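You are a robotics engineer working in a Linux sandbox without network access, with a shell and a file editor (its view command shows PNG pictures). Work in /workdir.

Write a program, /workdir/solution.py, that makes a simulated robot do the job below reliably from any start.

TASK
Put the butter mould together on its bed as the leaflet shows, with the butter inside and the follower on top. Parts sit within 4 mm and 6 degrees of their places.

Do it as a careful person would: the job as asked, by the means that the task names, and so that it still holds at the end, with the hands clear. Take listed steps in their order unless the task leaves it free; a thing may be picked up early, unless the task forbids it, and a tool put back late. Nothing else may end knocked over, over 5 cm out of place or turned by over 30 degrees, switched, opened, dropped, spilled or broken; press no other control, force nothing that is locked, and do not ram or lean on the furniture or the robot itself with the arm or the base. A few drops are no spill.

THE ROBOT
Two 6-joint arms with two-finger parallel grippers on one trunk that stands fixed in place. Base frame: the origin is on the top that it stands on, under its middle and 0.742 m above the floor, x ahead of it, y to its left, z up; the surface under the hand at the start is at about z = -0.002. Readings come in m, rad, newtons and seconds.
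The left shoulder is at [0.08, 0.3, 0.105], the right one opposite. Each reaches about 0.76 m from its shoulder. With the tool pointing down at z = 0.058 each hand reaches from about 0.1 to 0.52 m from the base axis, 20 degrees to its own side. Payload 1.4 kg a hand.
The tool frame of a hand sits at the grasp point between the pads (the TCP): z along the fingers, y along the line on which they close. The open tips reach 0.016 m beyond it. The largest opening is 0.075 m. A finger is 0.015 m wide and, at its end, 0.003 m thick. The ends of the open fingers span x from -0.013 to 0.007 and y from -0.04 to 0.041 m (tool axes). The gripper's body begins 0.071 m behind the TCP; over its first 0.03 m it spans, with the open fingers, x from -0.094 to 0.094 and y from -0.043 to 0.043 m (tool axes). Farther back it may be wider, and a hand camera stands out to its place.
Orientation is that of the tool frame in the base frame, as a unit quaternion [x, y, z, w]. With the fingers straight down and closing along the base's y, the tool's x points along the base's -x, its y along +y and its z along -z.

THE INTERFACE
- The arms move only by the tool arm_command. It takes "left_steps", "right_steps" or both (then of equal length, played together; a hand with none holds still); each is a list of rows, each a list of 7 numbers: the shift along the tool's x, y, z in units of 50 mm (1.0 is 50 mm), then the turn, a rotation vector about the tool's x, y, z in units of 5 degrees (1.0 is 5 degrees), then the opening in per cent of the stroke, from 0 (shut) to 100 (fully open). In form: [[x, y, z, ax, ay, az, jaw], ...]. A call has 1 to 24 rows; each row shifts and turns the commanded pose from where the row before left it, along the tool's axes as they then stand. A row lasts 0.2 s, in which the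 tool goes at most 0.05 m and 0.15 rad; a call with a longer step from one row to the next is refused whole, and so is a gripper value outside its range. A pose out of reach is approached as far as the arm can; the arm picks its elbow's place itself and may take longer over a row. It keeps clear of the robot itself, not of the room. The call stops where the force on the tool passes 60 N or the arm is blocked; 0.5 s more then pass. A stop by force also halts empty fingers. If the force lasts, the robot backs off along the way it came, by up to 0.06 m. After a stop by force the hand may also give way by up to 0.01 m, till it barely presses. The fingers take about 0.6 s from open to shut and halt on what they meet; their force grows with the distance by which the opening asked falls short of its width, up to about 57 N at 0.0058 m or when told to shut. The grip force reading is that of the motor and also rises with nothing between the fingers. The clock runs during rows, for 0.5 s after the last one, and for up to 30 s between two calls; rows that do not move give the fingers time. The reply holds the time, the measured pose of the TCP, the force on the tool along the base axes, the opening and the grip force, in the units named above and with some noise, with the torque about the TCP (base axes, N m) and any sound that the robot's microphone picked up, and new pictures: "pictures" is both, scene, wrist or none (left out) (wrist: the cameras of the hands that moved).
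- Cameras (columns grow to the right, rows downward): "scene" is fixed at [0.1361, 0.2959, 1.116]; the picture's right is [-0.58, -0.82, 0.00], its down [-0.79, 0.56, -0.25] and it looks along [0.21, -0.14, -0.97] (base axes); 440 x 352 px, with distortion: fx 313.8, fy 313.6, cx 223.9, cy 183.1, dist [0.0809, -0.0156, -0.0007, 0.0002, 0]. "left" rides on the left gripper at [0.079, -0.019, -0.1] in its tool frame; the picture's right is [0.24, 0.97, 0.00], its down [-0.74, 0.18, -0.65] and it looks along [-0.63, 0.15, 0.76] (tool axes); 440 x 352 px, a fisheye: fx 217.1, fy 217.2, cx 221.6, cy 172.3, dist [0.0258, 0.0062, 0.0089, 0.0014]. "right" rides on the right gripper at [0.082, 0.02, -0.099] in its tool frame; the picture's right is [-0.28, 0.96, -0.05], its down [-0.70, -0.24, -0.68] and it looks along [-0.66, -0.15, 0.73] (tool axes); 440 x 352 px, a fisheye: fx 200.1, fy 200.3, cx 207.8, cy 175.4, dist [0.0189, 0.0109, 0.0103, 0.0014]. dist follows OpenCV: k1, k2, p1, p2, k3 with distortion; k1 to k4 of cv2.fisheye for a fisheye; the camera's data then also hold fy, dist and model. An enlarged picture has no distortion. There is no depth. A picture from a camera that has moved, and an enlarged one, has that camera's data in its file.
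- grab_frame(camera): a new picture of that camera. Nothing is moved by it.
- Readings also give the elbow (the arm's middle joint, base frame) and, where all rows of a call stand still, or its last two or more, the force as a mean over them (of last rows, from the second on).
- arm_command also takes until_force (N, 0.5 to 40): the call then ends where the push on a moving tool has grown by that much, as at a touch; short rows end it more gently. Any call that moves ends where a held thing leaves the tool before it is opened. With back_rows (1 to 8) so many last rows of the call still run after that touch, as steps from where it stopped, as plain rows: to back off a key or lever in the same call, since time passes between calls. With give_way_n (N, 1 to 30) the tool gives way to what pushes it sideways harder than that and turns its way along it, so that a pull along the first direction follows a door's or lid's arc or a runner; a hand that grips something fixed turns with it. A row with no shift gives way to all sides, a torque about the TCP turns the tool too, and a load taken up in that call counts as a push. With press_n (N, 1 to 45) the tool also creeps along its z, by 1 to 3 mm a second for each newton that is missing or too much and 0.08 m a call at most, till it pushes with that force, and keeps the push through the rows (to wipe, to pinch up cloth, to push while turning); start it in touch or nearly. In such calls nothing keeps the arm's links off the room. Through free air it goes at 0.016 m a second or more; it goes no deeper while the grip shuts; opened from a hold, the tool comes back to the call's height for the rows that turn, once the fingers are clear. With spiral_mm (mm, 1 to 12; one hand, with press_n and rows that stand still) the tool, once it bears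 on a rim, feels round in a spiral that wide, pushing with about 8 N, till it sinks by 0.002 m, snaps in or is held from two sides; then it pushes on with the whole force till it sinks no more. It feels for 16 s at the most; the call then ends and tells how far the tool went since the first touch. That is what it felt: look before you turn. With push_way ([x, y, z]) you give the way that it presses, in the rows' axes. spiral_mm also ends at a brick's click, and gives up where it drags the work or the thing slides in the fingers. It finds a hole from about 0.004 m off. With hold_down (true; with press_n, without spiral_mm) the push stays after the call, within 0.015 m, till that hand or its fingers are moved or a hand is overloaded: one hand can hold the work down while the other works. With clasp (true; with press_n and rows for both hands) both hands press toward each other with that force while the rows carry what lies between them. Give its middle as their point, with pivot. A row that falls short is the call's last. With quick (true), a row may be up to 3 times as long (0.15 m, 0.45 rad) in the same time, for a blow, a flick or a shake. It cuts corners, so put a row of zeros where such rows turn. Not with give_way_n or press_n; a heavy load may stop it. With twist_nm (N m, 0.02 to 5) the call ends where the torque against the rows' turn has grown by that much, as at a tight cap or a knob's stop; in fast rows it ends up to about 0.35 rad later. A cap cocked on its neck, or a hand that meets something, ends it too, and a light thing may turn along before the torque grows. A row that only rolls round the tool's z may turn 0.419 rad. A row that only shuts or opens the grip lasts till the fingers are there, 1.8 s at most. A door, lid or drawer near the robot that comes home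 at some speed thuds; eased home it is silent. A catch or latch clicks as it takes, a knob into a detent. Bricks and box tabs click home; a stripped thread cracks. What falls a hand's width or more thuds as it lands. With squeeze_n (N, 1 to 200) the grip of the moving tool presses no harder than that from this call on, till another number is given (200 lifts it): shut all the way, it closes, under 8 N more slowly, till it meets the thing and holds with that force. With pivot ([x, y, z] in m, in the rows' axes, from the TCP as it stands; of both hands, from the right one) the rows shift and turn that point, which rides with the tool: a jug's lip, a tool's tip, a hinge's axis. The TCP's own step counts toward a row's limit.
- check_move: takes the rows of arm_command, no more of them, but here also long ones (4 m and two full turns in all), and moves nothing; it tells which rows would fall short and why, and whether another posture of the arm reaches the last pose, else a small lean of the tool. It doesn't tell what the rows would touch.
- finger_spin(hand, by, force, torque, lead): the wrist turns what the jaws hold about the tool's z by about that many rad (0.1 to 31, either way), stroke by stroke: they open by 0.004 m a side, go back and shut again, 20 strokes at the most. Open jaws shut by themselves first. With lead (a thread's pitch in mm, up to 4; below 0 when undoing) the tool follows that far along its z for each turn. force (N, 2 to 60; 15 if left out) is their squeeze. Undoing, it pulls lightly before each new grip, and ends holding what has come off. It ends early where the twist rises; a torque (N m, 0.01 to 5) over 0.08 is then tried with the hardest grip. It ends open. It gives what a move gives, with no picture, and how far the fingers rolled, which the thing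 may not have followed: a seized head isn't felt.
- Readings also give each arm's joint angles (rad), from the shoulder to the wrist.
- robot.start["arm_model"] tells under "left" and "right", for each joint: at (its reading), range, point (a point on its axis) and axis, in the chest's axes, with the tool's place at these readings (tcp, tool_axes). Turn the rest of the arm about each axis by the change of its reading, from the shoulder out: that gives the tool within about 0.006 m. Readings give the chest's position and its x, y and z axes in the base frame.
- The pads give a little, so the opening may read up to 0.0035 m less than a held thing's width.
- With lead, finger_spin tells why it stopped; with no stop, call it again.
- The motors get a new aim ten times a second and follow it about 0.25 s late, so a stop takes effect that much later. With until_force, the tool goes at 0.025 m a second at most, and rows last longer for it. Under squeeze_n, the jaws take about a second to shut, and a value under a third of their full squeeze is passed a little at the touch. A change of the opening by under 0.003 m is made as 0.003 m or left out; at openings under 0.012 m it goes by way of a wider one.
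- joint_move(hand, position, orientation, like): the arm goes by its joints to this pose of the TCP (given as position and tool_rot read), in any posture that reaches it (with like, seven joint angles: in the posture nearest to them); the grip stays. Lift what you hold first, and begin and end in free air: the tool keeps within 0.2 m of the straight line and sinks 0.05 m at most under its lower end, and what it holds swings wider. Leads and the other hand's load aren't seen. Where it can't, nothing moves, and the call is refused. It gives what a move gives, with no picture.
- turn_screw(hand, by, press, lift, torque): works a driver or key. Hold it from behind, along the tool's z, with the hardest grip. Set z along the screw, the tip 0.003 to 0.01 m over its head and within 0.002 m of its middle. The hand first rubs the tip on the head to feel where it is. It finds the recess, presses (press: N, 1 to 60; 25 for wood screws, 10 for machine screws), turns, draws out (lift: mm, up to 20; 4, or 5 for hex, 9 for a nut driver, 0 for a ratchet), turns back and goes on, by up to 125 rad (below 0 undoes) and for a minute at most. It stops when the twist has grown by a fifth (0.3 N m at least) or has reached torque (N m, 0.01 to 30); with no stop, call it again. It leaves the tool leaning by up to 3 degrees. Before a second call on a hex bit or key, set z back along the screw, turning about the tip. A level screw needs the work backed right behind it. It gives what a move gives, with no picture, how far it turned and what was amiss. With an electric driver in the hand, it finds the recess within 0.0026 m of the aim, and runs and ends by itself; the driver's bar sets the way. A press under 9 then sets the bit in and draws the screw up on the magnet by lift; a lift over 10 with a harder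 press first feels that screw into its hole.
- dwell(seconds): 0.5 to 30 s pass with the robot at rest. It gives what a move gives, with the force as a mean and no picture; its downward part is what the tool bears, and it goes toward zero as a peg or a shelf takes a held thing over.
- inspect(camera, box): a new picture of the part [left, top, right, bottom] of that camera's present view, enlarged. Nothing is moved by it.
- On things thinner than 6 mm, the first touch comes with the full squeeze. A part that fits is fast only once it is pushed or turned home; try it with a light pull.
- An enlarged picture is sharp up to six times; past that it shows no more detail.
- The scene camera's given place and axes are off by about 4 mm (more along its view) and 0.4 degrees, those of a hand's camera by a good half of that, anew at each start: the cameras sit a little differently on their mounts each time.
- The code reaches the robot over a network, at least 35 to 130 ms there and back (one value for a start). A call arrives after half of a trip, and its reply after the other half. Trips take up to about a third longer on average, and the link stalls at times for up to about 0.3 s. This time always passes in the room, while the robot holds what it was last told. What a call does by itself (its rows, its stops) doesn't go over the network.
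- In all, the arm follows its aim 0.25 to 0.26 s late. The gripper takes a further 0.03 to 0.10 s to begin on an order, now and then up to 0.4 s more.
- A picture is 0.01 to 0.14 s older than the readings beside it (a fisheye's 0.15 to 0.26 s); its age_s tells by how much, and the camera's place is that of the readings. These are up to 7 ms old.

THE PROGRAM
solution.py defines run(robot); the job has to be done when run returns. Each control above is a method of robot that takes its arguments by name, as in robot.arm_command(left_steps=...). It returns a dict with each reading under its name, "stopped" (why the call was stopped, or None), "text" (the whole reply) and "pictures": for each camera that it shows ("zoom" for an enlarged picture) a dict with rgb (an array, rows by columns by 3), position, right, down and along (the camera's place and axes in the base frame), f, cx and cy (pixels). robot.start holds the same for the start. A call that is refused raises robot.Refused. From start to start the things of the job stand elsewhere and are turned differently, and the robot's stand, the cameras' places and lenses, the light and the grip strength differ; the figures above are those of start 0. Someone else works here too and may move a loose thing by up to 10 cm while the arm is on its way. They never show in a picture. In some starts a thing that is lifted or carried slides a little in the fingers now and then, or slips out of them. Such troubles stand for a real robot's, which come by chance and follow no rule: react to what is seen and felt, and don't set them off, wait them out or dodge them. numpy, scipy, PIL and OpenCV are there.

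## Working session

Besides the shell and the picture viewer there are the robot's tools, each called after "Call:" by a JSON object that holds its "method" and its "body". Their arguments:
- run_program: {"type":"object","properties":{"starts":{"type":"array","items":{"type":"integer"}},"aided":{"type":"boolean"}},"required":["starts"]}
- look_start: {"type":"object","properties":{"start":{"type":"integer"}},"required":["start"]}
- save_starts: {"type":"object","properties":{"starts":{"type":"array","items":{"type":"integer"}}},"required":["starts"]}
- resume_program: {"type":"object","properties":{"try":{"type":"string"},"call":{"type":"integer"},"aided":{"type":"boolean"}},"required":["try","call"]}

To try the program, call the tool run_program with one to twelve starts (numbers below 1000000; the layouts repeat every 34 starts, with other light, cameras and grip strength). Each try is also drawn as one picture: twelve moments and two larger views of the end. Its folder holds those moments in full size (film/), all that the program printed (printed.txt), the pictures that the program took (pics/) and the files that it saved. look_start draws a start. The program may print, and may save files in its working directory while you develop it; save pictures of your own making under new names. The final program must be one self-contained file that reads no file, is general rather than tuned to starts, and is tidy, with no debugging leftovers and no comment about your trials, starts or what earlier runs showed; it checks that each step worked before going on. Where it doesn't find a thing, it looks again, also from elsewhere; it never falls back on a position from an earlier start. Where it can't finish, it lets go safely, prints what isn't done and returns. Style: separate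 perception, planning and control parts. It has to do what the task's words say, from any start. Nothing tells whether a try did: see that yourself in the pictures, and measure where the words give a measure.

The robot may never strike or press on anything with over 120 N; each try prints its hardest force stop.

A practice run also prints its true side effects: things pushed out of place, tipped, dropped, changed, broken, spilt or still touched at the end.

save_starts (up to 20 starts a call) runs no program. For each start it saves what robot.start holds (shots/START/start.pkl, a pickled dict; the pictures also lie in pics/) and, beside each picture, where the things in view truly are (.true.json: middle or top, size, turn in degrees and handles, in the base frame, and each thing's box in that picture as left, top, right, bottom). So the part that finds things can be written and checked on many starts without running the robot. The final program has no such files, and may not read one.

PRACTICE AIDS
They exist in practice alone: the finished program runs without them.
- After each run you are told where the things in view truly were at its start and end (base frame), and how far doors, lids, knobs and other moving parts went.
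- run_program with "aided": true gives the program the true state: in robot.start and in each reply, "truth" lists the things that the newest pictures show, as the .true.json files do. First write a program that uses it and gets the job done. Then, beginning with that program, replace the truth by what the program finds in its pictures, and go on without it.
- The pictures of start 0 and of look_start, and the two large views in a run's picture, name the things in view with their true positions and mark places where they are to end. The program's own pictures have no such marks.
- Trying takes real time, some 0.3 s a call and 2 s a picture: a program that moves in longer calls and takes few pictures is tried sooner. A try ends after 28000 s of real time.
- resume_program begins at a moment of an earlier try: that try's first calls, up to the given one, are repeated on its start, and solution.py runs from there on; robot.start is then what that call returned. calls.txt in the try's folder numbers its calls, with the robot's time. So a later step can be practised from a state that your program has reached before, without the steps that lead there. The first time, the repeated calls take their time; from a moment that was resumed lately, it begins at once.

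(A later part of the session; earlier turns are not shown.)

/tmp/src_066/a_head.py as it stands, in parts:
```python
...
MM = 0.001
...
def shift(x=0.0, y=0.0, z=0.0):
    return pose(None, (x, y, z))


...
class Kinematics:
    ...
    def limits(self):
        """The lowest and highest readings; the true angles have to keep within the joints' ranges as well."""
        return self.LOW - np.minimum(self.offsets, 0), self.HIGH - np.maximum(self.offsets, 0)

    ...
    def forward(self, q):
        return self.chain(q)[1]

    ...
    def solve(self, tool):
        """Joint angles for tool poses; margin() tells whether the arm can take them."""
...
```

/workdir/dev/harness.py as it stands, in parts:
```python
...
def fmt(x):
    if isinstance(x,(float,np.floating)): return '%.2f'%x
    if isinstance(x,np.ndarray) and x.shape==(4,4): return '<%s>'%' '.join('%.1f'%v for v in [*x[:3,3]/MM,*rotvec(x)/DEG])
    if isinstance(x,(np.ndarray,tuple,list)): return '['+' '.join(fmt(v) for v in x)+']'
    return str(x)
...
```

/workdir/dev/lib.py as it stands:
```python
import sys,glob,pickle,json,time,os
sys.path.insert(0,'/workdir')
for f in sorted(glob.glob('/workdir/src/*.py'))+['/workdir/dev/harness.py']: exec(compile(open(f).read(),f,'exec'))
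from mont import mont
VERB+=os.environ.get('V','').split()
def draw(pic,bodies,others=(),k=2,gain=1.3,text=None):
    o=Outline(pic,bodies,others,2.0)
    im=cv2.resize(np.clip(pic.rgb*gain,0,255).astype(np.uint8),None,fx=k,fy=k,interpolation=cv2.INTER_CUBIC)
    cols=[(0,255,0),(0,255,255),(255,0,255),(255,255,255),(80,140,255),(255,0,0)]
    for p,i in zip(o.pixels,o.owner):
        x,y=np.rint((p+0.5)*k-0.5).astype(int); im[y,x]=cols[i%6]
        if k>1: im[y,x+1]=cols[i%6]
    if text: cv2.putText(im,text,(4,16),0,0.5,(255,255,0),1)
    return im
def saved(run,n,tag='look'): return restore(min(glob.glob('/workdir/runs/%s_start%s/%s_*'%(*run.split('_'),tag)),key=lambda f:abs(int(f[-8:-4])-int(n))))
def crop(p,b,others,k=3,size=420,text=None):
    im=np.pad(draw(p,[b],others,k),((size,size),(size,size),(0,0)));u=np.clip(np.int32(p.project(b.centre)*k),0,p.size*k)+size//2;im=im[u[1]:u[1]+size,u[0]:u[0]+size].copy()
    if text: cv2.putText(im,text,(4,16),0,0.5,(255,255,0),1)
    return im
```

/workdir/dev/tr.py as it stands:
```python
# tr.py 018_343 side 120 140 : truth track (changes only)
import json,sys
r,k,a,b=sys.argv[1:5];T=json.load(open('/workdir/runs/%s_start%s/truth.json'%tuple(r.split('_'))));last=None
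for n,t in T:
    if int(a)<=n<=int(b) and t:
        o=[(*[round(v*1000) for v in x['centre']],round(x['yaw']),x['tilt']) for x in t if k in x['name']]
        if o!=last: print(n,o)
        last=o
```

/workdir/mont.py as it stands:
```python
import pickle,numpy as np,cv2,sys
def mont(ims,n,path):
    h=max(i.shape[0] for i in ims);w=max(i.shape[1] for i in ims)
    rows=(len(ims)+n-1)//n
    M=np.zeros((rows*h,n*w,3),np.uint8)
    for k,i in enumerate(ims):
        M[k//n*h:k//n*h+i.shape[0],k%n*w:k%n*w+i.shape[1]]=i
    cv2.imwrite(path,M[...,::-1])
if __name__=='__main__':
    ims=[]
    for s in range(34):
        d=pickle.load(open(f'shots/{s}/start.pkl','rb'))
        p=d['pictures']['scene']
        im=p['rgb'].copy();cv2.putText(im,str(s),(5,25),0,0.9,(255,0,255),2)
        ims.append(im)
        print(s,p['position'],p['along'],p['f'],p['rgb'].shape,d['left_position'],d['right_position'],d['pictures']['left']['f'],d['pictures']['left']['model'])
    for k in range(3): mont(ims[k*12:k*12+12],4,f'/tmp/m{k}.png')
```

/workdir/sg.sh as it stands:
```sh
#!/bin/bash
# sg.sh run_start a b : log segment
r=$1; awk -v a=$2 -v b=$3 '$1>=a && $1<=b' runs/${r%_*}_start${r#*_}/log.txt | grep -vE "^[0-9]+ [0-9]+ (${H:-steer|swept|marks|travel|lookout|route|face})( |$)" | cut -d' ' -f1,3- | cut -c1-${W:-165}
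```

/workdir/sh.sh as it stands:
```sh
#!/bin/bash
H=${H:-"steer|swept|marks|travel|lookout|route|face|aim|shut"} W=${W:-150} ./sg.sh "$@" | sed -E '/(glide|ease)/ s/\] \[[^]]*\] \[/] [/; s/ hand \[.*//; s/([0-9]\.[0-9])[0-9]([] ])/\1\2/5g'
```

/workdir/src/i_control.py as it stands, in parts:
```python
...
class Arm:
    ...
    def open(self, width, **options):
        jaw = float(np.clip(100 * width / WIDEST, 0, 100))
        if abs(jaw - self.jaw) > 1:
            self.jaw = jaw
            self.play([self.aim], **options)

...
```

```bash
cd /workdir && ./sh.sh 067_537 800 900 | cut -c1-150 | grep -v pinch; python dev/tr.py 067_537 "butter pat" 800 900;  ./sh.sh 067_537 590 660 | cut -c1-150 | grep -E "placed|wiggle|TROUBLE|BRING|LEG"
```

```text
802 glide [-1.50 0.55 -0.84 0.22 0.1 0.0] [-0.3 0.7 -1.0]
805 look pin held 3 0.65 340 0.82 0.95 all 0.65 body [0.7 0.2 -0.2 -0.0 0.2 -0.0]
805 BRING False 1.71 <7.5 -0.1 6.7 -163.1 0.0 75.5> <437.9 167.0 98.0 1.8 -0.7 134.2>
809 look pin held 3 0.49 331 0.10 0.95 all 0.55 body [-1.3 -0.1 -0.0 0.0 0.2 0.0]
810 glide [0.36 0.28 0.05 0.03 0.1 -0.0] [-1.2 0.0 -0.6]
811 glide [0.71 0.04 0.55 0.18 -0.1 0.1] [0.0 0.2 -0.3]
814 look pin held 3 0.50 285 0.17 0.79 all 0.52 body [0.1 0.0 -0.0 0.0 -0.4 -0.0]
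815 glide [-0.31 0.35 0.21 0.05 -0.0 -0.2] [0.9 -1.1 0.0]
816 ease 1 3 [0.17 0.30 -0.15 -0.03 0.1 -0.1] [-0.6 0.1 -0.8]
817 ease 2 3 [-0.35 -0.34 1.19 -0.21 -0.2 0.1] [0.8 -0.3 -0.7]
818 ease 3 3 [0.53 0.51 -0.38 -0.01 -0.2 0.1] [0.3 0.7 0.0]
819 ease 1 1 [-0.02 0.18 0.38 -0.06 0.2 -0.0] [-0.5 -1.1 0.2]
823 look pin held 3 0.42 202 0.16 0.54 all 0.46 body [0.0 -0.1 -0.0 0.1 0.0 -0.0]
823 placed pin True [-0.11 0.06 -0.10] 0.15
825 glide [-0.10 1.00 -1.10 0.05 0.4 -0.1] [-0.5 -0.3 -0.8]
828 look pin  3 0.58 123 0.19 0.00 all 0.53 body [-0.9 1.1 0.3 0.0 -0.2 0.0]
828 released pin [[[1.15 0.81 0.32] 0.27]]
828 LEG butter left 7.22 <-4.9 0.0 52.3 0.0 150.0 0.0> <569.5 183.7 7.6 0.0 0.3 -18.9> <333.2 149.1 57.9 0.0 0.0 44.2>
836 look butter  4 0.55 475 0.94 1.00 all 0.61 body [-0.0 -0.0 0.3 0.0 -0.2 -0.0]
837 glide [0.36 -0.39 1.62 -0.15 -0.3 -0.0] [-1.2 0.5 -1.1]
841 look butter  4 0.52 475 0.96 1.00 all 0.60 body [0.1 0.0 -0.0 0.0 -0.0 0.0]
845 glide [-0.07 -0.49 0.74 -0.00 -0.3 0.0] [0.1 0.7 -0.1]
881 glide [2.65 -1.30 11.86 -0.10 -1.9 -0.0] [0.2 0.8 -6.8]
881 TROUBLE the left hand is held up
884 glide [0.04 -0.81 9.62 -0.24 -1.5 -0.0] [-1.2 1.1 -6.3]
888 look butter held 4 0.51 437 0.95 1.00 all 0.60 body [1.3 0.6 -0.1 -0.0 -1.6 0.3]
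890 BRING False 1.84 <-5.2 -0.1 49.3 0.3 151.9 -0.2> <333.2 149.1 62.1 0.0 0.0 44.2>
895 look butter held 4 0.59 456 0.70 1.00 all 0.57 body [-0.0 0.0 -0.0 -0.0 -0.1 0.0]
896 glide [0.27 0.82 0.17 -0.01 0.1 -0.0] [0.1 -0.1 -7.0]
898 glide [0.40 0.26 0.11 -0.12 0.0 0.1] [0.3 -0.3 -7.7]
800 [(575, 182, 30, -19, 0)]
855 [(575, 183, 30, -19, 0)]
877 [(566, 185, 50, -19, 2)]
878 [(573, 182, 56, -19, 1)]
879 [(572, 182, 54, -19, 0)]
880 [(572, 182, 53, -19, 1)]
881 [(572, 182, 52, -19, 1)]
882 [(564, 185, 39, -19, 3)]
884 [(564, 185, 64, -19, 5)]
891 [(336, 148, 119, 44, 2)]
896 [(337, 148, 127, 44, 0)]
897 [(337, 148, 113, 44, 0)]
898 [(337, 148, 114, 44, 0)]
608 wiggle [0.48 0.71 -2.40 -0.09 -0.2 -0.1] [0.3 0.9 5.3]
610 wiggle [-8.17 7.96 6.95 2.24 1.9 0.4] [-0.7 0.0 0.0]
614 placed bar False [-38.80 -0.50 -0.36] 0.77
614 TROUBLE the bar does not go in
622 BRING False 7.41 <-8.9 1.4 24.9 2.5 175.4 -1.5> <341.3 266.4 48.0 0.0 0.0 -45.8>
628 BRING False 9.36 <-8.2 0.7 21.3 1.7 169.4 -1.3> <341.3 266.4 48.0 0.0 0.0 -45.8>
652 placed bar True [-0.56 -0.01 -0.09] 0.86
```

```bash
cd /workdir && cat > /tmp/t8.py <<'EOF'
exec(open('/workdir/dev/lib.py').read())
for run,n in (('067_511',75),('067_537',888)):
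    S,b,limb,doubt,P=saved(run,n);k=limb.kin
    print(fmt(limb.posture),fmt(k.solve(limb.stance.read)),fmt(k.limits()))
    for d in ((0.008,0.004,0),(0.014,0.008,0.005)):
        r=shift(*d)@limb.stance.read;q=k.solve(r);print(fmt(q),fmt((k.forward(np.clip(q,*k.limits()))-r)[:3,3]/MM))
EOF
OMP_NUM_THREADS=1 python /tmp/t8.py; grep -E "^(6[0-9]|13[5-9]|14[01]) " runs/067_start511/log.txt | cut -c1-170; grep -H "held up" runs/0[4-6]*/log.txt | cut -c1-100
```

```text
[0.55 0.98 0.66 0.76 -0.51 -0.48] [0.56 1.10 0.42 0.95 -0.49 -0.57] [[-2.57 -1.53 0.31 -1.47 -1.50 -2.06] [2.58 2.06 3.05 1.53 1.53 1.98]]
[0.56 1.21 0.19 1.06 -0.49 -0.57] [-17.46 -10.85 -42.29]
[0.56 1.24 0.12 1.10 -0.49 -0.57] [-32.28 -20.07 -67.32]
[-0.21 0.77 0.91 1.06 0.07 0.10] [-0.20 0.80 0.86 1.08 0.08 0.12] [[-2.58 -1.53 0.30 -1.53 -1.53 -2.05] [2.58 2.05 3.05 1.53 1.53 2.06]]
[-0.19 0.85 0.77 1.12 0.08 0.13] [-0.00 0.00 0.00]
[-0.18 0.90 0.66 1.18 0.09 0.14] [-0.00 0.00 -0.00]
61 286 shut 16.30 57.30
62 290 steer [4.69 3.55 14.76 0.89 -1.65 -0.12] [4.27 2.05 8.00 0.46 -1.22 -0.06]
63 293 steer [3.99 1.55 16.56 0.88 -1.73 -0.33] [6.00 3.60 8.00 1.34 -1.50 -0.39]
64 295 steer [3.09 1.75 17.66 0.84 -2.16 0.47] [6.00 5.35 8.00 1.50 -1.50 0.07]
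65 298 steer [2.09 1.65 24.66 0.98 -2.28 0.06] [6.00 6.00 8.00 1.50 -1.50 0.14]
66 300 steer [2.79 0.65 26.46 0.91 -2.28 -0.12] [6.00 6.00 8.00 1.50 -1.50 0.01]
66 300 glide [2.79 0.65 26.46 0.91 -2.28 -0.12] [6.00 6.00 8.00 1.50 -1.50 0.01] [-0.20 1.30 -1.20]
66 300 TROUBLE the right hand is held up
67 301 steer [0.40 0.20 -0.10 0.03 -0.15 -0.05] [0.14 0.07 -0.04 0.01 -0.05 -0.02]
68 302 shut 75.00 0.00
69 304 steer [-0.30 0.70 -6.10 -0.06 0.35 0.23] [-0.30 0.70 -6.10 -0.06 0.35 0.23]
135 433 steer [0.36 -0.40 -0.23 -0.24 -0.12 -0.17] [-0.62 -0.38 -0.70 -0.01 0.04 -0.07]
135 433 glide [0.36 -0.40 -0.23 -0.24 -0.12 -0.17] [-0.62 -0.38 -0.70 -0.01 0.04 -0.07] [-1.80 -0.70 -1.10]
137 436 steer [-9.63 4.04 -10.01 0.91 2.76 0.11] [-6.00 3.66 -8.00 0.90 1.50 0.04]
138 437 steer [-8.93 3.54 -7.01 0.82 3.04 0.33] [-6.00 6.00 -8.00 1.50 1.50 0.37]
139 439 steer [-8.33 2.04 -7.61 0.54 2.65 0.10] [-6.00 6.00 -8.00 1.50 1.50 0.47]
140 440 steer [-8.33 2.04 -7.61 0.54 2.65 0.10] [-6.00 6.00 -8.00 1.50 1.50 0.57]
141 441 steer [-8.33 2.04 -7.61 0.54 2.65 0.10] [-6.00 6.00 -8.00 1.50 1.50 0.67]
141 441 glide [-8.33 2.04 -7.61 0.54 2.65 0.10] [-6.00 6.00 -8.00 1.50 1.50 0.67] [0.20 0.20 0.40]
141 441 TROUBLE the left hand is held up
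runs/046_start345/log.txt:848 2005 TROUBLE the right hand is held up
runs/046_start366/log.txt:615 1435 TROUBLE the left hand is held up
runs/046_start366/log.txt:679 1558 TROUBLE the left hand is held up
runs/050_start366/log.txt:704 415 TROUBLE the left hand is held up
runs/052_start353/log.txt:623 1231 TROUBLE the right hand is held up
runs/052_start353/log.txt:674 1468 TROUBLE the right hand is held up
runs/052_start353/log.txt:723 1777 TROUBLE the right hand is held up
runs/052_start353/log.txt:748 1887 TROUBLE the right hand is held up
runs/052_start353/log.txt:773 1976 TROUBLE the right hand is held up
runs/052_start353/log.txt:799 2082 TROUBLE the right hand is held up
runs/052_start353/log.txt:825 2168 TROUBLE the right hand is held up
runs/052_start353/log.txt:883 2361 TROUBLE the right hand is held up
runs/052_start353/log.txt:    raise Trouble("the %s hand is held up" % self.limb.hand)
runs/052_start353/log.txt:<run_path>.Trouble: the right hand is held up
runs/059_start366/log.txt:483 679 LIFT grasp the left hand is held up
runs/065_start438/log.txt:311 528 TROUBLE the right hand is held up
runs/066_start506/log.txt:1095 2111 TROUBLE the right hand is held up
runs/067_start511/log.txt:66 300 TROUBLE the right hand is held up
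runs/067_start511/log.txt:141 441 TROUBLE the left hand is held up
runs/067_start537/log.txt:881 1707 TROUBLE the left hand is held up
```

```bash
cd /workdir && cat src/e_search.py
```

```text
def suits_table(tints):
    return 2.5 - 0.5 * norm(tints / TINT_SPREADS[TABLE]) ** 2


def likeness(tints, hue, ground=None):
    """From 1 for a tint, counted from the table's, that suits the hue, to -1 for one that does not.

    ground tells how well each tint suits what would be seen otherwise; by default that is the table.
    """
    ground = suits_table(tints) if ground is None else ground
    return np.tanh(0.6 * (hue.suits(tints) - np.maximum(ground, -4.5))).astype(np.float32)


class TopView:
    """A picture laid flat on the table's plane, in which things are sought by colour and silhouette."""

    STEP = 1.25 * MM

    def __init__(self, picture, level, low, high):
        self.picture, self.level, self.low, self.eye = picture, level, np.array(low, float), picture.eye
        cells = np.ceil((np.array(high) - low) / (4 * self.STEP)).astype(int)
        grid = np.stack(np.meshgrid(*(low[i] + (np.arange(cells[i]) + 0.5) * 4 * self.STEP for i in (0, 1)), level), -1)[:, :, 0]
        pixels = picture.project(grid)
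        shown = picture.shows(pixels)
        shown[shown] = cast(picture.robot, self.eye, grid[shown] - self.eye)[0] < 1
        self.shown = np.kron(shown, np.ones((4, 4), bool))
        self.tints = in_batches(lambda rows: tint(picture.colours(rows)), 64, cv2.resize(np.float32(pixels), None, fx=4, fy=4))
        picture.table = self.commonest(self.tints[2::4, 2::4][shown])
        self.tints -= picture.table

    @staticmethod
    def commonest(tints):
        middle = np.median(tints, 0) if len(tints) else np.zeros(3)
        for _ in range(12):
            weights = np.exp(-0.5 * (((tints - middle) / (0.3, 0.1, 0.06)) ** 2).sum(1))
            middle = (weights @ tints + 1e-9 * middle) / (weights.sum() + 1e-9)
        return middle

    def bare(self, points):
        """The share of bare table round each point."""
        plain = in_batches(lambda rows: norm((rows + (0.12, 0, 0)) / (0.38, 0.16, 0.09)) < 1, 64, self.tints) & self.shown
        return sample(np.pad(cv2.blur(np.float32(plain), (12, 12)), 1), (points - self.low) / self.STEP + 0.5)

    def paint(self, canvas, body, value, low, step):
        for hull in body.shape.hulls:
            rays = apply(body.world, hull) - self.eye
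            drop = self.level - self.eye[2]
            flat = self.eye[:2] + rays[:, :2] * (drop / np.minimum(rays[:, 2:], 0.1 * drop))
            cv2.fillConvexPoly(canvas, cv2.convexHull(np.int32(((flat - low) / step - 0.5) * 8)), value, shift=3)

    def guesses(self, bodies, known, count):
        """The likeliest poses of bodies[0], on which the other bodies ride, as (score, pose)."""
        first, shape = bodies[0], bodies[0].shape
        coarse = int(np.clip(np.sort(np.ptp(shape.corners, axis=0))[1] / (17 * self.STEP), 1, 8))
        step, corner = coarse * self.STEP, self.low - (coarse - 1) * self.STEP / 2
        free = self.shown[::coarse, ::coarse].astype(np.uint8)
        for body in known:
            self.paint(free, body, 0, corner, step)
        free = cv2.erode(free, np.ones((3, 3), np.uint8), iterations=2 // coarse)
        maps = {material: likeness(self.tints[::coarse, ::coarse], Hue(material)) * free
                for material in {body.shape.materials[0] for body in bodies}}
        blobs = cv2.morphologyEx(np.uint8(np.max(list(maps.values()), 0) > 0), cv2.MORPH_OPEN, np.ones((3, 3), np.uint8))
        reach = int(shape.radius / step) + 2
        density = cv2.blur(blobs.astype(np.float32), (reach, reach)) * blobs
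        saved, found = first.local, []
        for _ in range(25):
            _, most, _, seed = cv2.minMaxLoc(density)
            if most < 0.1:
                break
            cv2.circle(density, seed, int(1.5 * reach), 0, -1)
            spot = np.append(corner + (np.array(seed) + 0.5) * step, self.level)
            found += self.match(bodies, spot, seed, maps, reach, step)
        first.local = saved
        return sorted(found, key=lambda guess: -guess[0])[:count]

    def match(self, bodies, spot, seed, maps, reach, step):
        """Slides the silhouette, in many headings, round a seed; gives the best two."""
        bodies[0].local = shift(*spot)
        top = max(apply(body.world, body.shape.corners)[:, 2].max() for body in bodies) - self.level
        smear = (spot - self.eye)[:2] * top / max(self.eye[2] - self.level - top, 0.3 * top) / 2
        smear = np.rint(np.clip(smear / step, -2 * reach, 2 * reach))
        size, slack = 2 * (reach + np.abs(smear).astype(int)) + 11, int(1.8 * reach)
        start = np.array(seed) + smear - size // 2 - slack
        windows = {material: cv2.warpAffine(values, np.column_stack([np.eye(2), -start]), tuple(size + 2 * slack))
                   for material, values in maps.items()}
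        found = []
        for angle in np.arange(0, 360, 12) * DEG:
            bodies[0].local = shift(*spot) @ turn(z=angle)
            canvas = np.zeros(size[::-1], np.uint8)
            for body in bodies:
                self.paint(canvas, body, int(body.shape.materials[0]), spot[:2] + (smear - size / 2) * step, step)
            rim = (cv2.dilate(canvas, np.ones((7, 7), np.uint8)) > 0) & (canvas == 0)
            scores = sum(cv2.matchTemplate(window, np.float32(0.65 * (canvas == material) / max((canvas > 0).sum(), 1)
                                                              - 0.35 * rim / max(rim.sum(), 1) / len(windows)), cv2.TM_CCORR)
                         for material, window in windows.items())
            _, score, _, at = cv2.minMaxLoc(scores)
            found.append((score, shift(*((np.array(at) - slack) * step)) @ bodies[0].local))
        best = max(range(len(found)), key=lambda i: found[i][0])
        other = max((found[(best + k) % len(found)] for k in range(4, len(found) - 3)), key=lambda guess: guess[0])
        return [found[best], other]


class Clues:
    """Coarse maps of a picture: how near the known things are, and the colours and edges that they leave over."""

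    TIMES, DIRECTIONS = 3, 12

    def __init__(self, picture, bodies):
        self.picture, self.lens, self.bodies = picture, picture.reduced(self.TIMES), bodies
        size, block = tuple(self.lens.size), np.ones((3, 3), np.uint8)
        self.rays = self.lens.rays(np.stack(np.meshgrid(*(np.arange(0.5, n, 2) for n in size)), -1))
        self.near = np.where(self.lens.valid, cv2.dilate(self.nearness(picture.robot), block, iterations=2), 999)
        self.tints = in_batches(lambda rows: np.float16(tint(rows / np.float32(256)) - picture.table), 64, picture.smooth)
        self.ground = picture.ground = in_batches(suits_table, 64, self.tints)
        xx, xy, yy = self.slope_products(picture.smooth)
        strength, angle = np.hypot(xx - yy, 2 * xy) ** 0.5, np.arctan2(2 * xy, xx - yy) / 2
        merit = np.clip(strength - 0.008, 0, None) / (strength + 0.025)
        edges = (cv2.GaussianBlur(cv2.dilate(merit * np.sin(angle - k * np.pi / self.DIRECTIONS) ** 16, block), (0, 0), 0.8)
                 for k in range(self.DIRECTIONS))
        self.edges = np.array([np.float16(layer - cv2.blur(layer, (15, 15)) / 2 - 0.08) for layer in edges])
        self.noted, self.colour = [], None

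    def slope_products(self, image):
        """The means, in each coarse cell, of the products xx, xy and yy of the tint's slopes."""
        def products(rows):
            strip = np.float32(image[np.clip(np.arange(rows[0] - 4, rows[-1] + 5), 0, len(image) - 1)]) / 256
            level = cv2.blur(strip, (9, 9)) + 10
            dx, dy = ((cv2.Sobel(strip, -1, *way) / 8 / level)[4:-4] @ TINT_AXES.T for way in ((1, 0), (0, 1)))
            fine = np.stack([(a * b).sum(2) for a, b in ((dx, dx), (dx, dy), (dy, dy))], -1)
            return cv2.resize(fine, None, fx=1 / self.TIMES, fy=1 / self.TIMES, interpolation=cv2.INTER_AREA)

        return np.moveaxis(in_batches(products, 32 * self.TIMES, np.arange(len(image))), 2, 0)

    def nearness(self, bodies):
        near = cast(bodies, self.lens.eye, self.rays.reshape(-1, 3))[0].reshape(self.rays.shape[:2])
        return cv2.resize(np.float32(near), tuple(self.lens.size), interpolation=cv2.INTER_NEAREST)

    def direction(self, along):
        return np.rint(np.arctan2(along[..., 1], along[..., 0]) / np.pi * self.DIRECTIONS).astype(int) % self.DIRECTIONS

    def discount(self, body):
        """Takes note of a thing that hides others, and whose own colour and edges are no clues."""
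        near, block = self.nearness([body]), np.ones((5, 5), np.uint8)
        own = cv2.resize(cv2.dilate(np.uint8(near > self.near), block), tuple(self.picture.size)) > 0
        self.near = np.maximum(self.near, near)
        self.noted.append(body)
        if own.any():
            tints = np.float32(self.tints[own])
            suits = 0.0 if body.kind == "leaflet" else body.shape.hue.suits(tints, np.median(tints, 0))
            self.ground[own] = np.maximum(self.ground[own], suits)
            outline, drawn = Outline(self.lens, [body], self.bodies, 2.0), np.zeros(self.edges.shape, bool)
            drawn[(self.direction(outline.along), *np.rint(outline.pixels.T[::-1]).astype(int))] = True
            drawn = ndimage.maximum_filter(drawn, (3, 7, 7), mode="wrap")
            self.edges[drawn] = np.minimum(self.edges[drawn], 0.03)

    def tune(self, shape, distance):
        """Gets ready for a shape; patches of its colour that are far too long for it do not count."""
        for body in sorted([body for body in self.bodies if body not in self.noted], key=lambda body: -body.centre[2]):
            self.discount(body)
        like = in_batches(lambda tints, ground: likeness(np.float32(tints), shape.hue, ground), 64, self.tints, self.ground)
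        self.colour = cv2.resize(np.maximum(like, like / 2), tuple(self.lens.size), interpolation=cv2.INTER_AREA)
        _, labels, boxes, _ = cv2.connectedComponentsWithStats(cv2.erode(np.uint8(self.colour > 0), np.ones((3, 3), np.uint8)))
        huge = np.uint8(norm(boxes[:, 2:4]) * distance / self.lens.focal[0] > 2 * shape.radius + 0.16)[labels] * (labels > 0)
        self.colour[cv2.dilate(huge, np.ones((5, 5), np.uint8)) > 0] = 0

    def find(self, points):
        """The points' pixels, the same as indices to the maps, and whether they are in sight."""
        pixels = self.lens.project(points)
        at = tuple(np.clip(np.rint(pixels[..., i]), 0, self.lens.size[i] - 1).astype(int) for i in (1, 0))
        return pixels, at, (norm(points - self.lens.eye) - 5 * MM) * self.near[at] < 1

    def scores(self, shape, poses):
        """How much of the picture a shape would account for at each of many poses."""
        ways, sizes, points = shape.aspects()
        aspect = (np.einsum("nj,nji->ni", self.lens.eye - poses[:, :3, 3], poses[:, :3, :3]) @ ways.T).argmax(1)
        pixels, (rows, columns), seen = self.find(points[aspect] @ poses[:, None, :3, :3].swapaxes(2, 3) + poses[:, None, None, :3, 3])
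        fill = self.colour[rows[:, 0], columns[:, 0]] * seen[:, 0]
        outline = self.edges[self.direction(pixels[:, 2] - pixels[:, 1]), rows[:, 1], columns[:, 1]] * seen[:, 1]
        return fill.mean(1) * sizes[aspect] + 2.5 * outline.mean(1, np.float32) * sizes[aspect] ** 0.5


class Relief:
    """The heights of the table and of all that is known to be on it."""

    STEP, LOW, CELLS = 2.5 * MM, np.array([-0.3, -0.9]), (560, 720)

    def __init__(self, bodies, level):
        self.heights = np.full(self.CELLS, level, np.float32)
        for body in bodies:
            points = apply(body.world, dots(body.shape, 1.5 * self.STEP, 1 if abs(body.world[2, 2]) > 0.95 else None))
            np.maximum.at(self.heights, self.cells(points), points[:, 2])
        self.heights = ndimage.minimum_filter(ndimage.maximum_filter(self.heights, 3), 5)

    def cells(self, points):
        return tuple(np.clip((points[..., i] - self.LOW[i]) / self.STEP, 0, self.CELLS[i] - 1).astype(int) for i in (0, 1))

    def under(self, points):
        return self.heights[self.cells(points)]

    def hover(self, points, poses):
        """How far each pose could sink till one of its points touches."""
        def drops(some):
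            placed = points @ some[:, :3, :3].swapaxes(1, 2) + some[:, None, :3, 3]
            return (placed[..., 2] - self.under(placed)).min(1)

        return in_batches(drops, 500, poses)

    def settle(self, shape, poses, random):
        """Lets the poses sink onto what is under them, and tip where that is uneven."""
        points = dots(shape)
        poses[:, 2, 3] -= self.hover(points, poses)
        high = np.flatnonzero((points @ poses[:, 2, :3].T + poses[:, 2, 3]).min(0) > self.heights[0, 0] + 2 * MM)
        for width in np.geomspace(0.2, 0.04, 14) if len(high) else ():
            tipped = jiggled(poses[high], shape.centre, random, 0, (width, width, 0))
            tipped[:, 2, 3] -= self.hover(points, tipped)
            lower = (tipped - poses[high])[:, 2] @ (*shape.centre, 1) < 0
            poses[high[lower]] = tipped[lower]
        return poses


def jiggled(poses, centre, random, shifts, turns):
    """The poses shifted, and turned about one of their points, by chance amounts along the world's axes."""
    out = poses.copy()
    out[:, :3, :3] = Rotation.from_rotvec(random.normal(size=(len(poses), 3)) * turns).as_matrix() @ poses[:, :3, :3]
    out[:, :3, 3] += (poses - out)[:, :3, :3] @ centre + random.normal(size=(len(poses), 3)) * shifts
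    return out


def dragnet(shape, rests, clues, relief, places, random, count=8):
    """Breeds poses of a shape, resting anyhow near any of the places, that suit all the pictures at once."""
    places = np.column_stack([places, relief.under(places) + random.uniform(0.2, 1, len(places)) * np.ptp(shape.corners, axis=0).min()])
    colour = sum(clue.colour[at] * seen for clue in clues for _, at, seen in [clue.find(places)])
    weights = np.clip(colour, 0, 1.5) ** 2 + 1e-6
    patch = np.unique(np.floor(places[:, :2] / 0.1) @ (1, 100), return_inverse=True)[1]
    weights /= np.sqrt(np.bincount(patch, weights)[patch] + 5)
    seeds = places[np.append(random.choice(len(places), 9000, p=weights / weights.sum()), np.arange(5000))]
    poses, points = np.array(rests)[random.integers(len(rests), size=len(seeds))], dots(shape)
    poses[:, :3] = axis_turns(2, random.uniform(0, 2 * np.pi, len(seeds))) @ poses[:, :3]
    poses[:, :3, 3] = seeds - np.einsum("nij,nj->ni", poses[:, :3, :3], random.choice(points, (len(seeds), 3)).mean(1))
    fresh, poses, scores = relief.settle(shape, poses, random), poses[:0], np.zeros(0)
    for width, kept in zip(np.geomspace(1, 0.2, 12), np.geomspace(300, count, 12).round().astype(int)):
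        afloat = np.maximum(np.abs(relief.hover(points, fresh)) / MM - 3, 0) * 0.06
        merits = in_batches(lambda some: sum(clue.scores(shape, some) for clue in clues), 300, fresh)
        poses, scores = np.vstack([poses, fresh]), np.append(scores, merits - afloat)
        order = np.argsort(-scores)[:2500]
        spans = np.einsum("nij,j,nkj->nik", poses[order, :3, :3], points.std(0), poses[order, :3, :3]).reshape(-1, 9)
        marks = np.hstack([poses[order, :3] @ (*shape.centre, 1), poses[order, :3, :3] @ (shape.corners.mean(0) - shape.centre), spans])
        free, best = np.ones(len(order), bool), []
        while free.any() and len(best) < kept:
            best.append(order[free.argmax()])
            free &= norm((marks - marks[free.argmax()]) * np.repeat((0.3 + 0.5 * width, 1, 1), (3, 3, 9))) > 0.01
        poses, scores, litter = poses[best], scores[best], 1500 // kept + 5
        reach = width * random.random((litter * len(poses), 1))
        fresh = jiggled(np.repeat(poses, litter, 0), shape.centre, random, reach * (0.008, 0.008, 0.003),
                        reach * (0.6, 0.6, 1) * 0.012 / shape.radius)
    return list(zip(scores, poses))


def colour_match(picture, body, others):
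    """How well the body's colour fills its silhouette and no more (-1 to 1), the share of it that shows, and the tints there."""
    pixels = picture.project(apply(body.world, body.shape.corners))
    size = np.ptp(pixels, axis=0)
    step = max(np.sqrt(size.prod()) / 50, 1.0)
    grid = np.stack(np.meshgrid(*(pixels[:, i].min() + np.arange(-4, size[i] / step + 5) * step for i in (0, 1))), -1)
    rays = picture.rays(grid.reshape(-1, 2))
    own, (near, _, which) = cast([body], picture.eye, rays)[0], cast(others + picture.robot, picture.eye, rays)
    inside, shown = (own > 0).reshape(grid.shape[:2]), picture.shows(grid)
    seen = (own > near).reshape(inside.shape) & shown
    rim = ndimage.binary_dilation(inside, iterations=4) & ~ndimage.binary_dilation(inside) & shown
    rim, unsure = rim & (which < 0).reshape(inside.shape), 0.3 * (rim & (which >= 0).reshape(inside.shape)).sum()
    tints = tint(picture.colours(grid)) - picture.table
    like = likeness(tints, body.shape.hue, None if picture.ground is None else sample(picture.ground, grid))
    if body.kind == "butter" and picture.ground is not None and norm(picture.eye - body.centre) > 0.22:      # unlike wood, it is plain
        heights = (picture.eye[2] + rays[:, 2] / np.maximum(own, 0.01)).reshape(inside.shape)
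        top = ndimage.binary_erosion(seen & (heights > body.centre[2] + 0.018), iterations=3)
        if top.sum() > 30: debug("top", tints[top].std(0), tints[top].mean(0))
        if top.sum() > 30 and tints[top, 0].std() > 0.07:
            like[seen] = -1
    score = 0.6 * like[seen].sum() / (seen.sum() + 1) - 0.4 * (like[rim].sum() - 0.5 * unsure) / (rim.sum() + unsure + 1)
    return score, seen.sum() / (inside.sum() + 1), tints[seen]


class Calibration:
    """Learns where one hand truly is when its motors give a certain reading.

    The error, a twist of the tool, is linear in unknown joint offsets, sags and a misplaced foot.
    What these leave over is taken to be alike in like postures: a Gaussian process.
    """

    MASSES = np.array([1.2, 0.6, 0.4, 0.6])                 # kg at elbow, wrist pitch, wrist yaw and palm
    SAG = np.array([0, 0.45, 0.75, 4.8, 8.9, 4]) * DEG      # of each joint, under a kilogram on a lever of a metre
    FOOT_SHIFT = np.array([4 * MM, 0, 0, 0, -0.85 * DEG, 0])
    OFFSET = np.array([1.4, 0.6, 0.7, 3, 2, 2.8]) * DEG
    PLAY = np.array([2.2, 0.6, 0.8, 1.0, 1.3, 1.7]) / 1000

    def __init__(self, kin):
        self.kin, self.lessons = kin, {}
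        self.digest()

    def features(self, read, load):
        """The usual error at a reading, and a row for each of its numbers.

        A row holds the posture and then the weights of the unknowns: twelve that belong to this
        posture alone, twelve that like postures share, and the rest, which hold everywhere.
        """
        q = self.kin.solve(read)
        jacobian, points = self.kin.jacobian(q), self.kin.chain(q + 1e-4 * np.eye(7, 6))
        heights = np.column_stack([points[0][:, 1:, 2], (points[1] @ (-0.044, 0, -0.09, 1))[:, 2]]) @ self.MASSES
        own_sag = jacobian * self.SAG * (heights[6] - heights[:6]) / 1e-4
        load_sag = -jacobian * self.SAG * (load * read[2, :3] @ jacobian[:3])
        foot = carry(inverse(read) @ shift(*self.kin.foot))
        stretch = np.append((read[:3, 3] - self.kin.foot) @ read[:3, :3], (0, 0, 0))
        rows = np.column_stack([np.tile(q, (6, 1)),
                                jacobian * self.PLAY, np.sqrt(spread(0.2, 0.05)),
                                jacobian * 0.15 * DEG, np.sqrt(spread(0.5, 0.1)),
                                jacobian * self.OFFSET, 0.45 * own_sag, 1.5 * load_sag, 0.006 * stretch,
                                foot @ np.sqrt(spread((11, 6, 4), (0.25, 0.5, 1))), np.sqrt(spread(1.1, 0.25))])
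        return (own_sag + load_sag).sum(1) + foot @ self.FOOT_SHIFT, rows

    @staticmethod
    def kernel(a, b):
        apart = cdist(a[:, :6], b[:, :6])
        shares = ((apart == 0, slice(6, 18)), (np.exp(-apart / 0.8), slice(18, 30)), (1, slice(30, None)))
        return sum(share * (a[:, some] @ b[:, some].T) for share, some in shares)

    def digest(self):
        if self.lessons:
            table = np.concatenate(list(self.lessons.values()))
            self.rows, values = table[:, :-1], table[:, -1]
            self.inverse = np.linalg.inv(self.kernel(self.rows, self.rows) + np.eye(len(table)))
            self.pulls = self.inverse @ values
            self.kin.offsets = self.pulls @ self.rows[:, 30:36] * self.OFFSET

    def error(self, read, load):
        """The expected twist from the reading to the true pose, and its covariance."""
        usual, rows = self.features(read, load)
        if not self.lessons:
            return usual, self.kernel(rows, rows)
        links = self.kernel(rows, self.rows)
        return usual + links @ self.pulls, self.kernel(rows, rows) - links @ self.inverse @ links.T

    def learn(self, stance, expected, prior):
        """Takes in the pose and covariance that a fit has given a stance, less the ones that it began with."""
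        root = np.linalg.inv(np.linalg.cholesky(prior))
        left, axes = np.linalg.eigh(root @ stance.doubt @ root.T)
        left, axes = np.maximum(left[left < 0.9], 1e-5), axes.T[left < 0.9] @ root
        axes = np.sqrt(1 / left - 1)[:, None] * axes
        usual, rows = self.features(stance.read, stance.load)
        before, after = (twist_between(stance.read, tool) for tool in (expected, stance.local))
        lesson = np.column_stack([rows[:len(axes), :6], axes @ rows[:, 6:], axes @ (before - usual) + axes @ (after - before) / (1 - left)])
        self.lessons[stance] = np.vstack([self.lessons.pop(stance, lesson[:0]), lesson])
        self.digest()
        self.weed()

    def forget(self, stance):
        if self.lessons.pop(stance, None) is not None:
            self.digest()

    def weed(self):
        """Forgets an earlier lesson that is far at odds with all the others."""
        bounds = np.cumsum([0, *map(len, self.lessons.values())])[:-1]
        odds = [self.pulls[a:b] @ np.linalg.solve(self.inverse[a:b, a:b], self.pulls[a:b]) for a, b in zip(bounds, bounds[1:])]
        if max(odds, default=0) > 20:
            debug("WEED", np.argmax(odds), len(odds), max(odds))
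            self.forget(list(self.lessons)[np.argmax(odds)])
```

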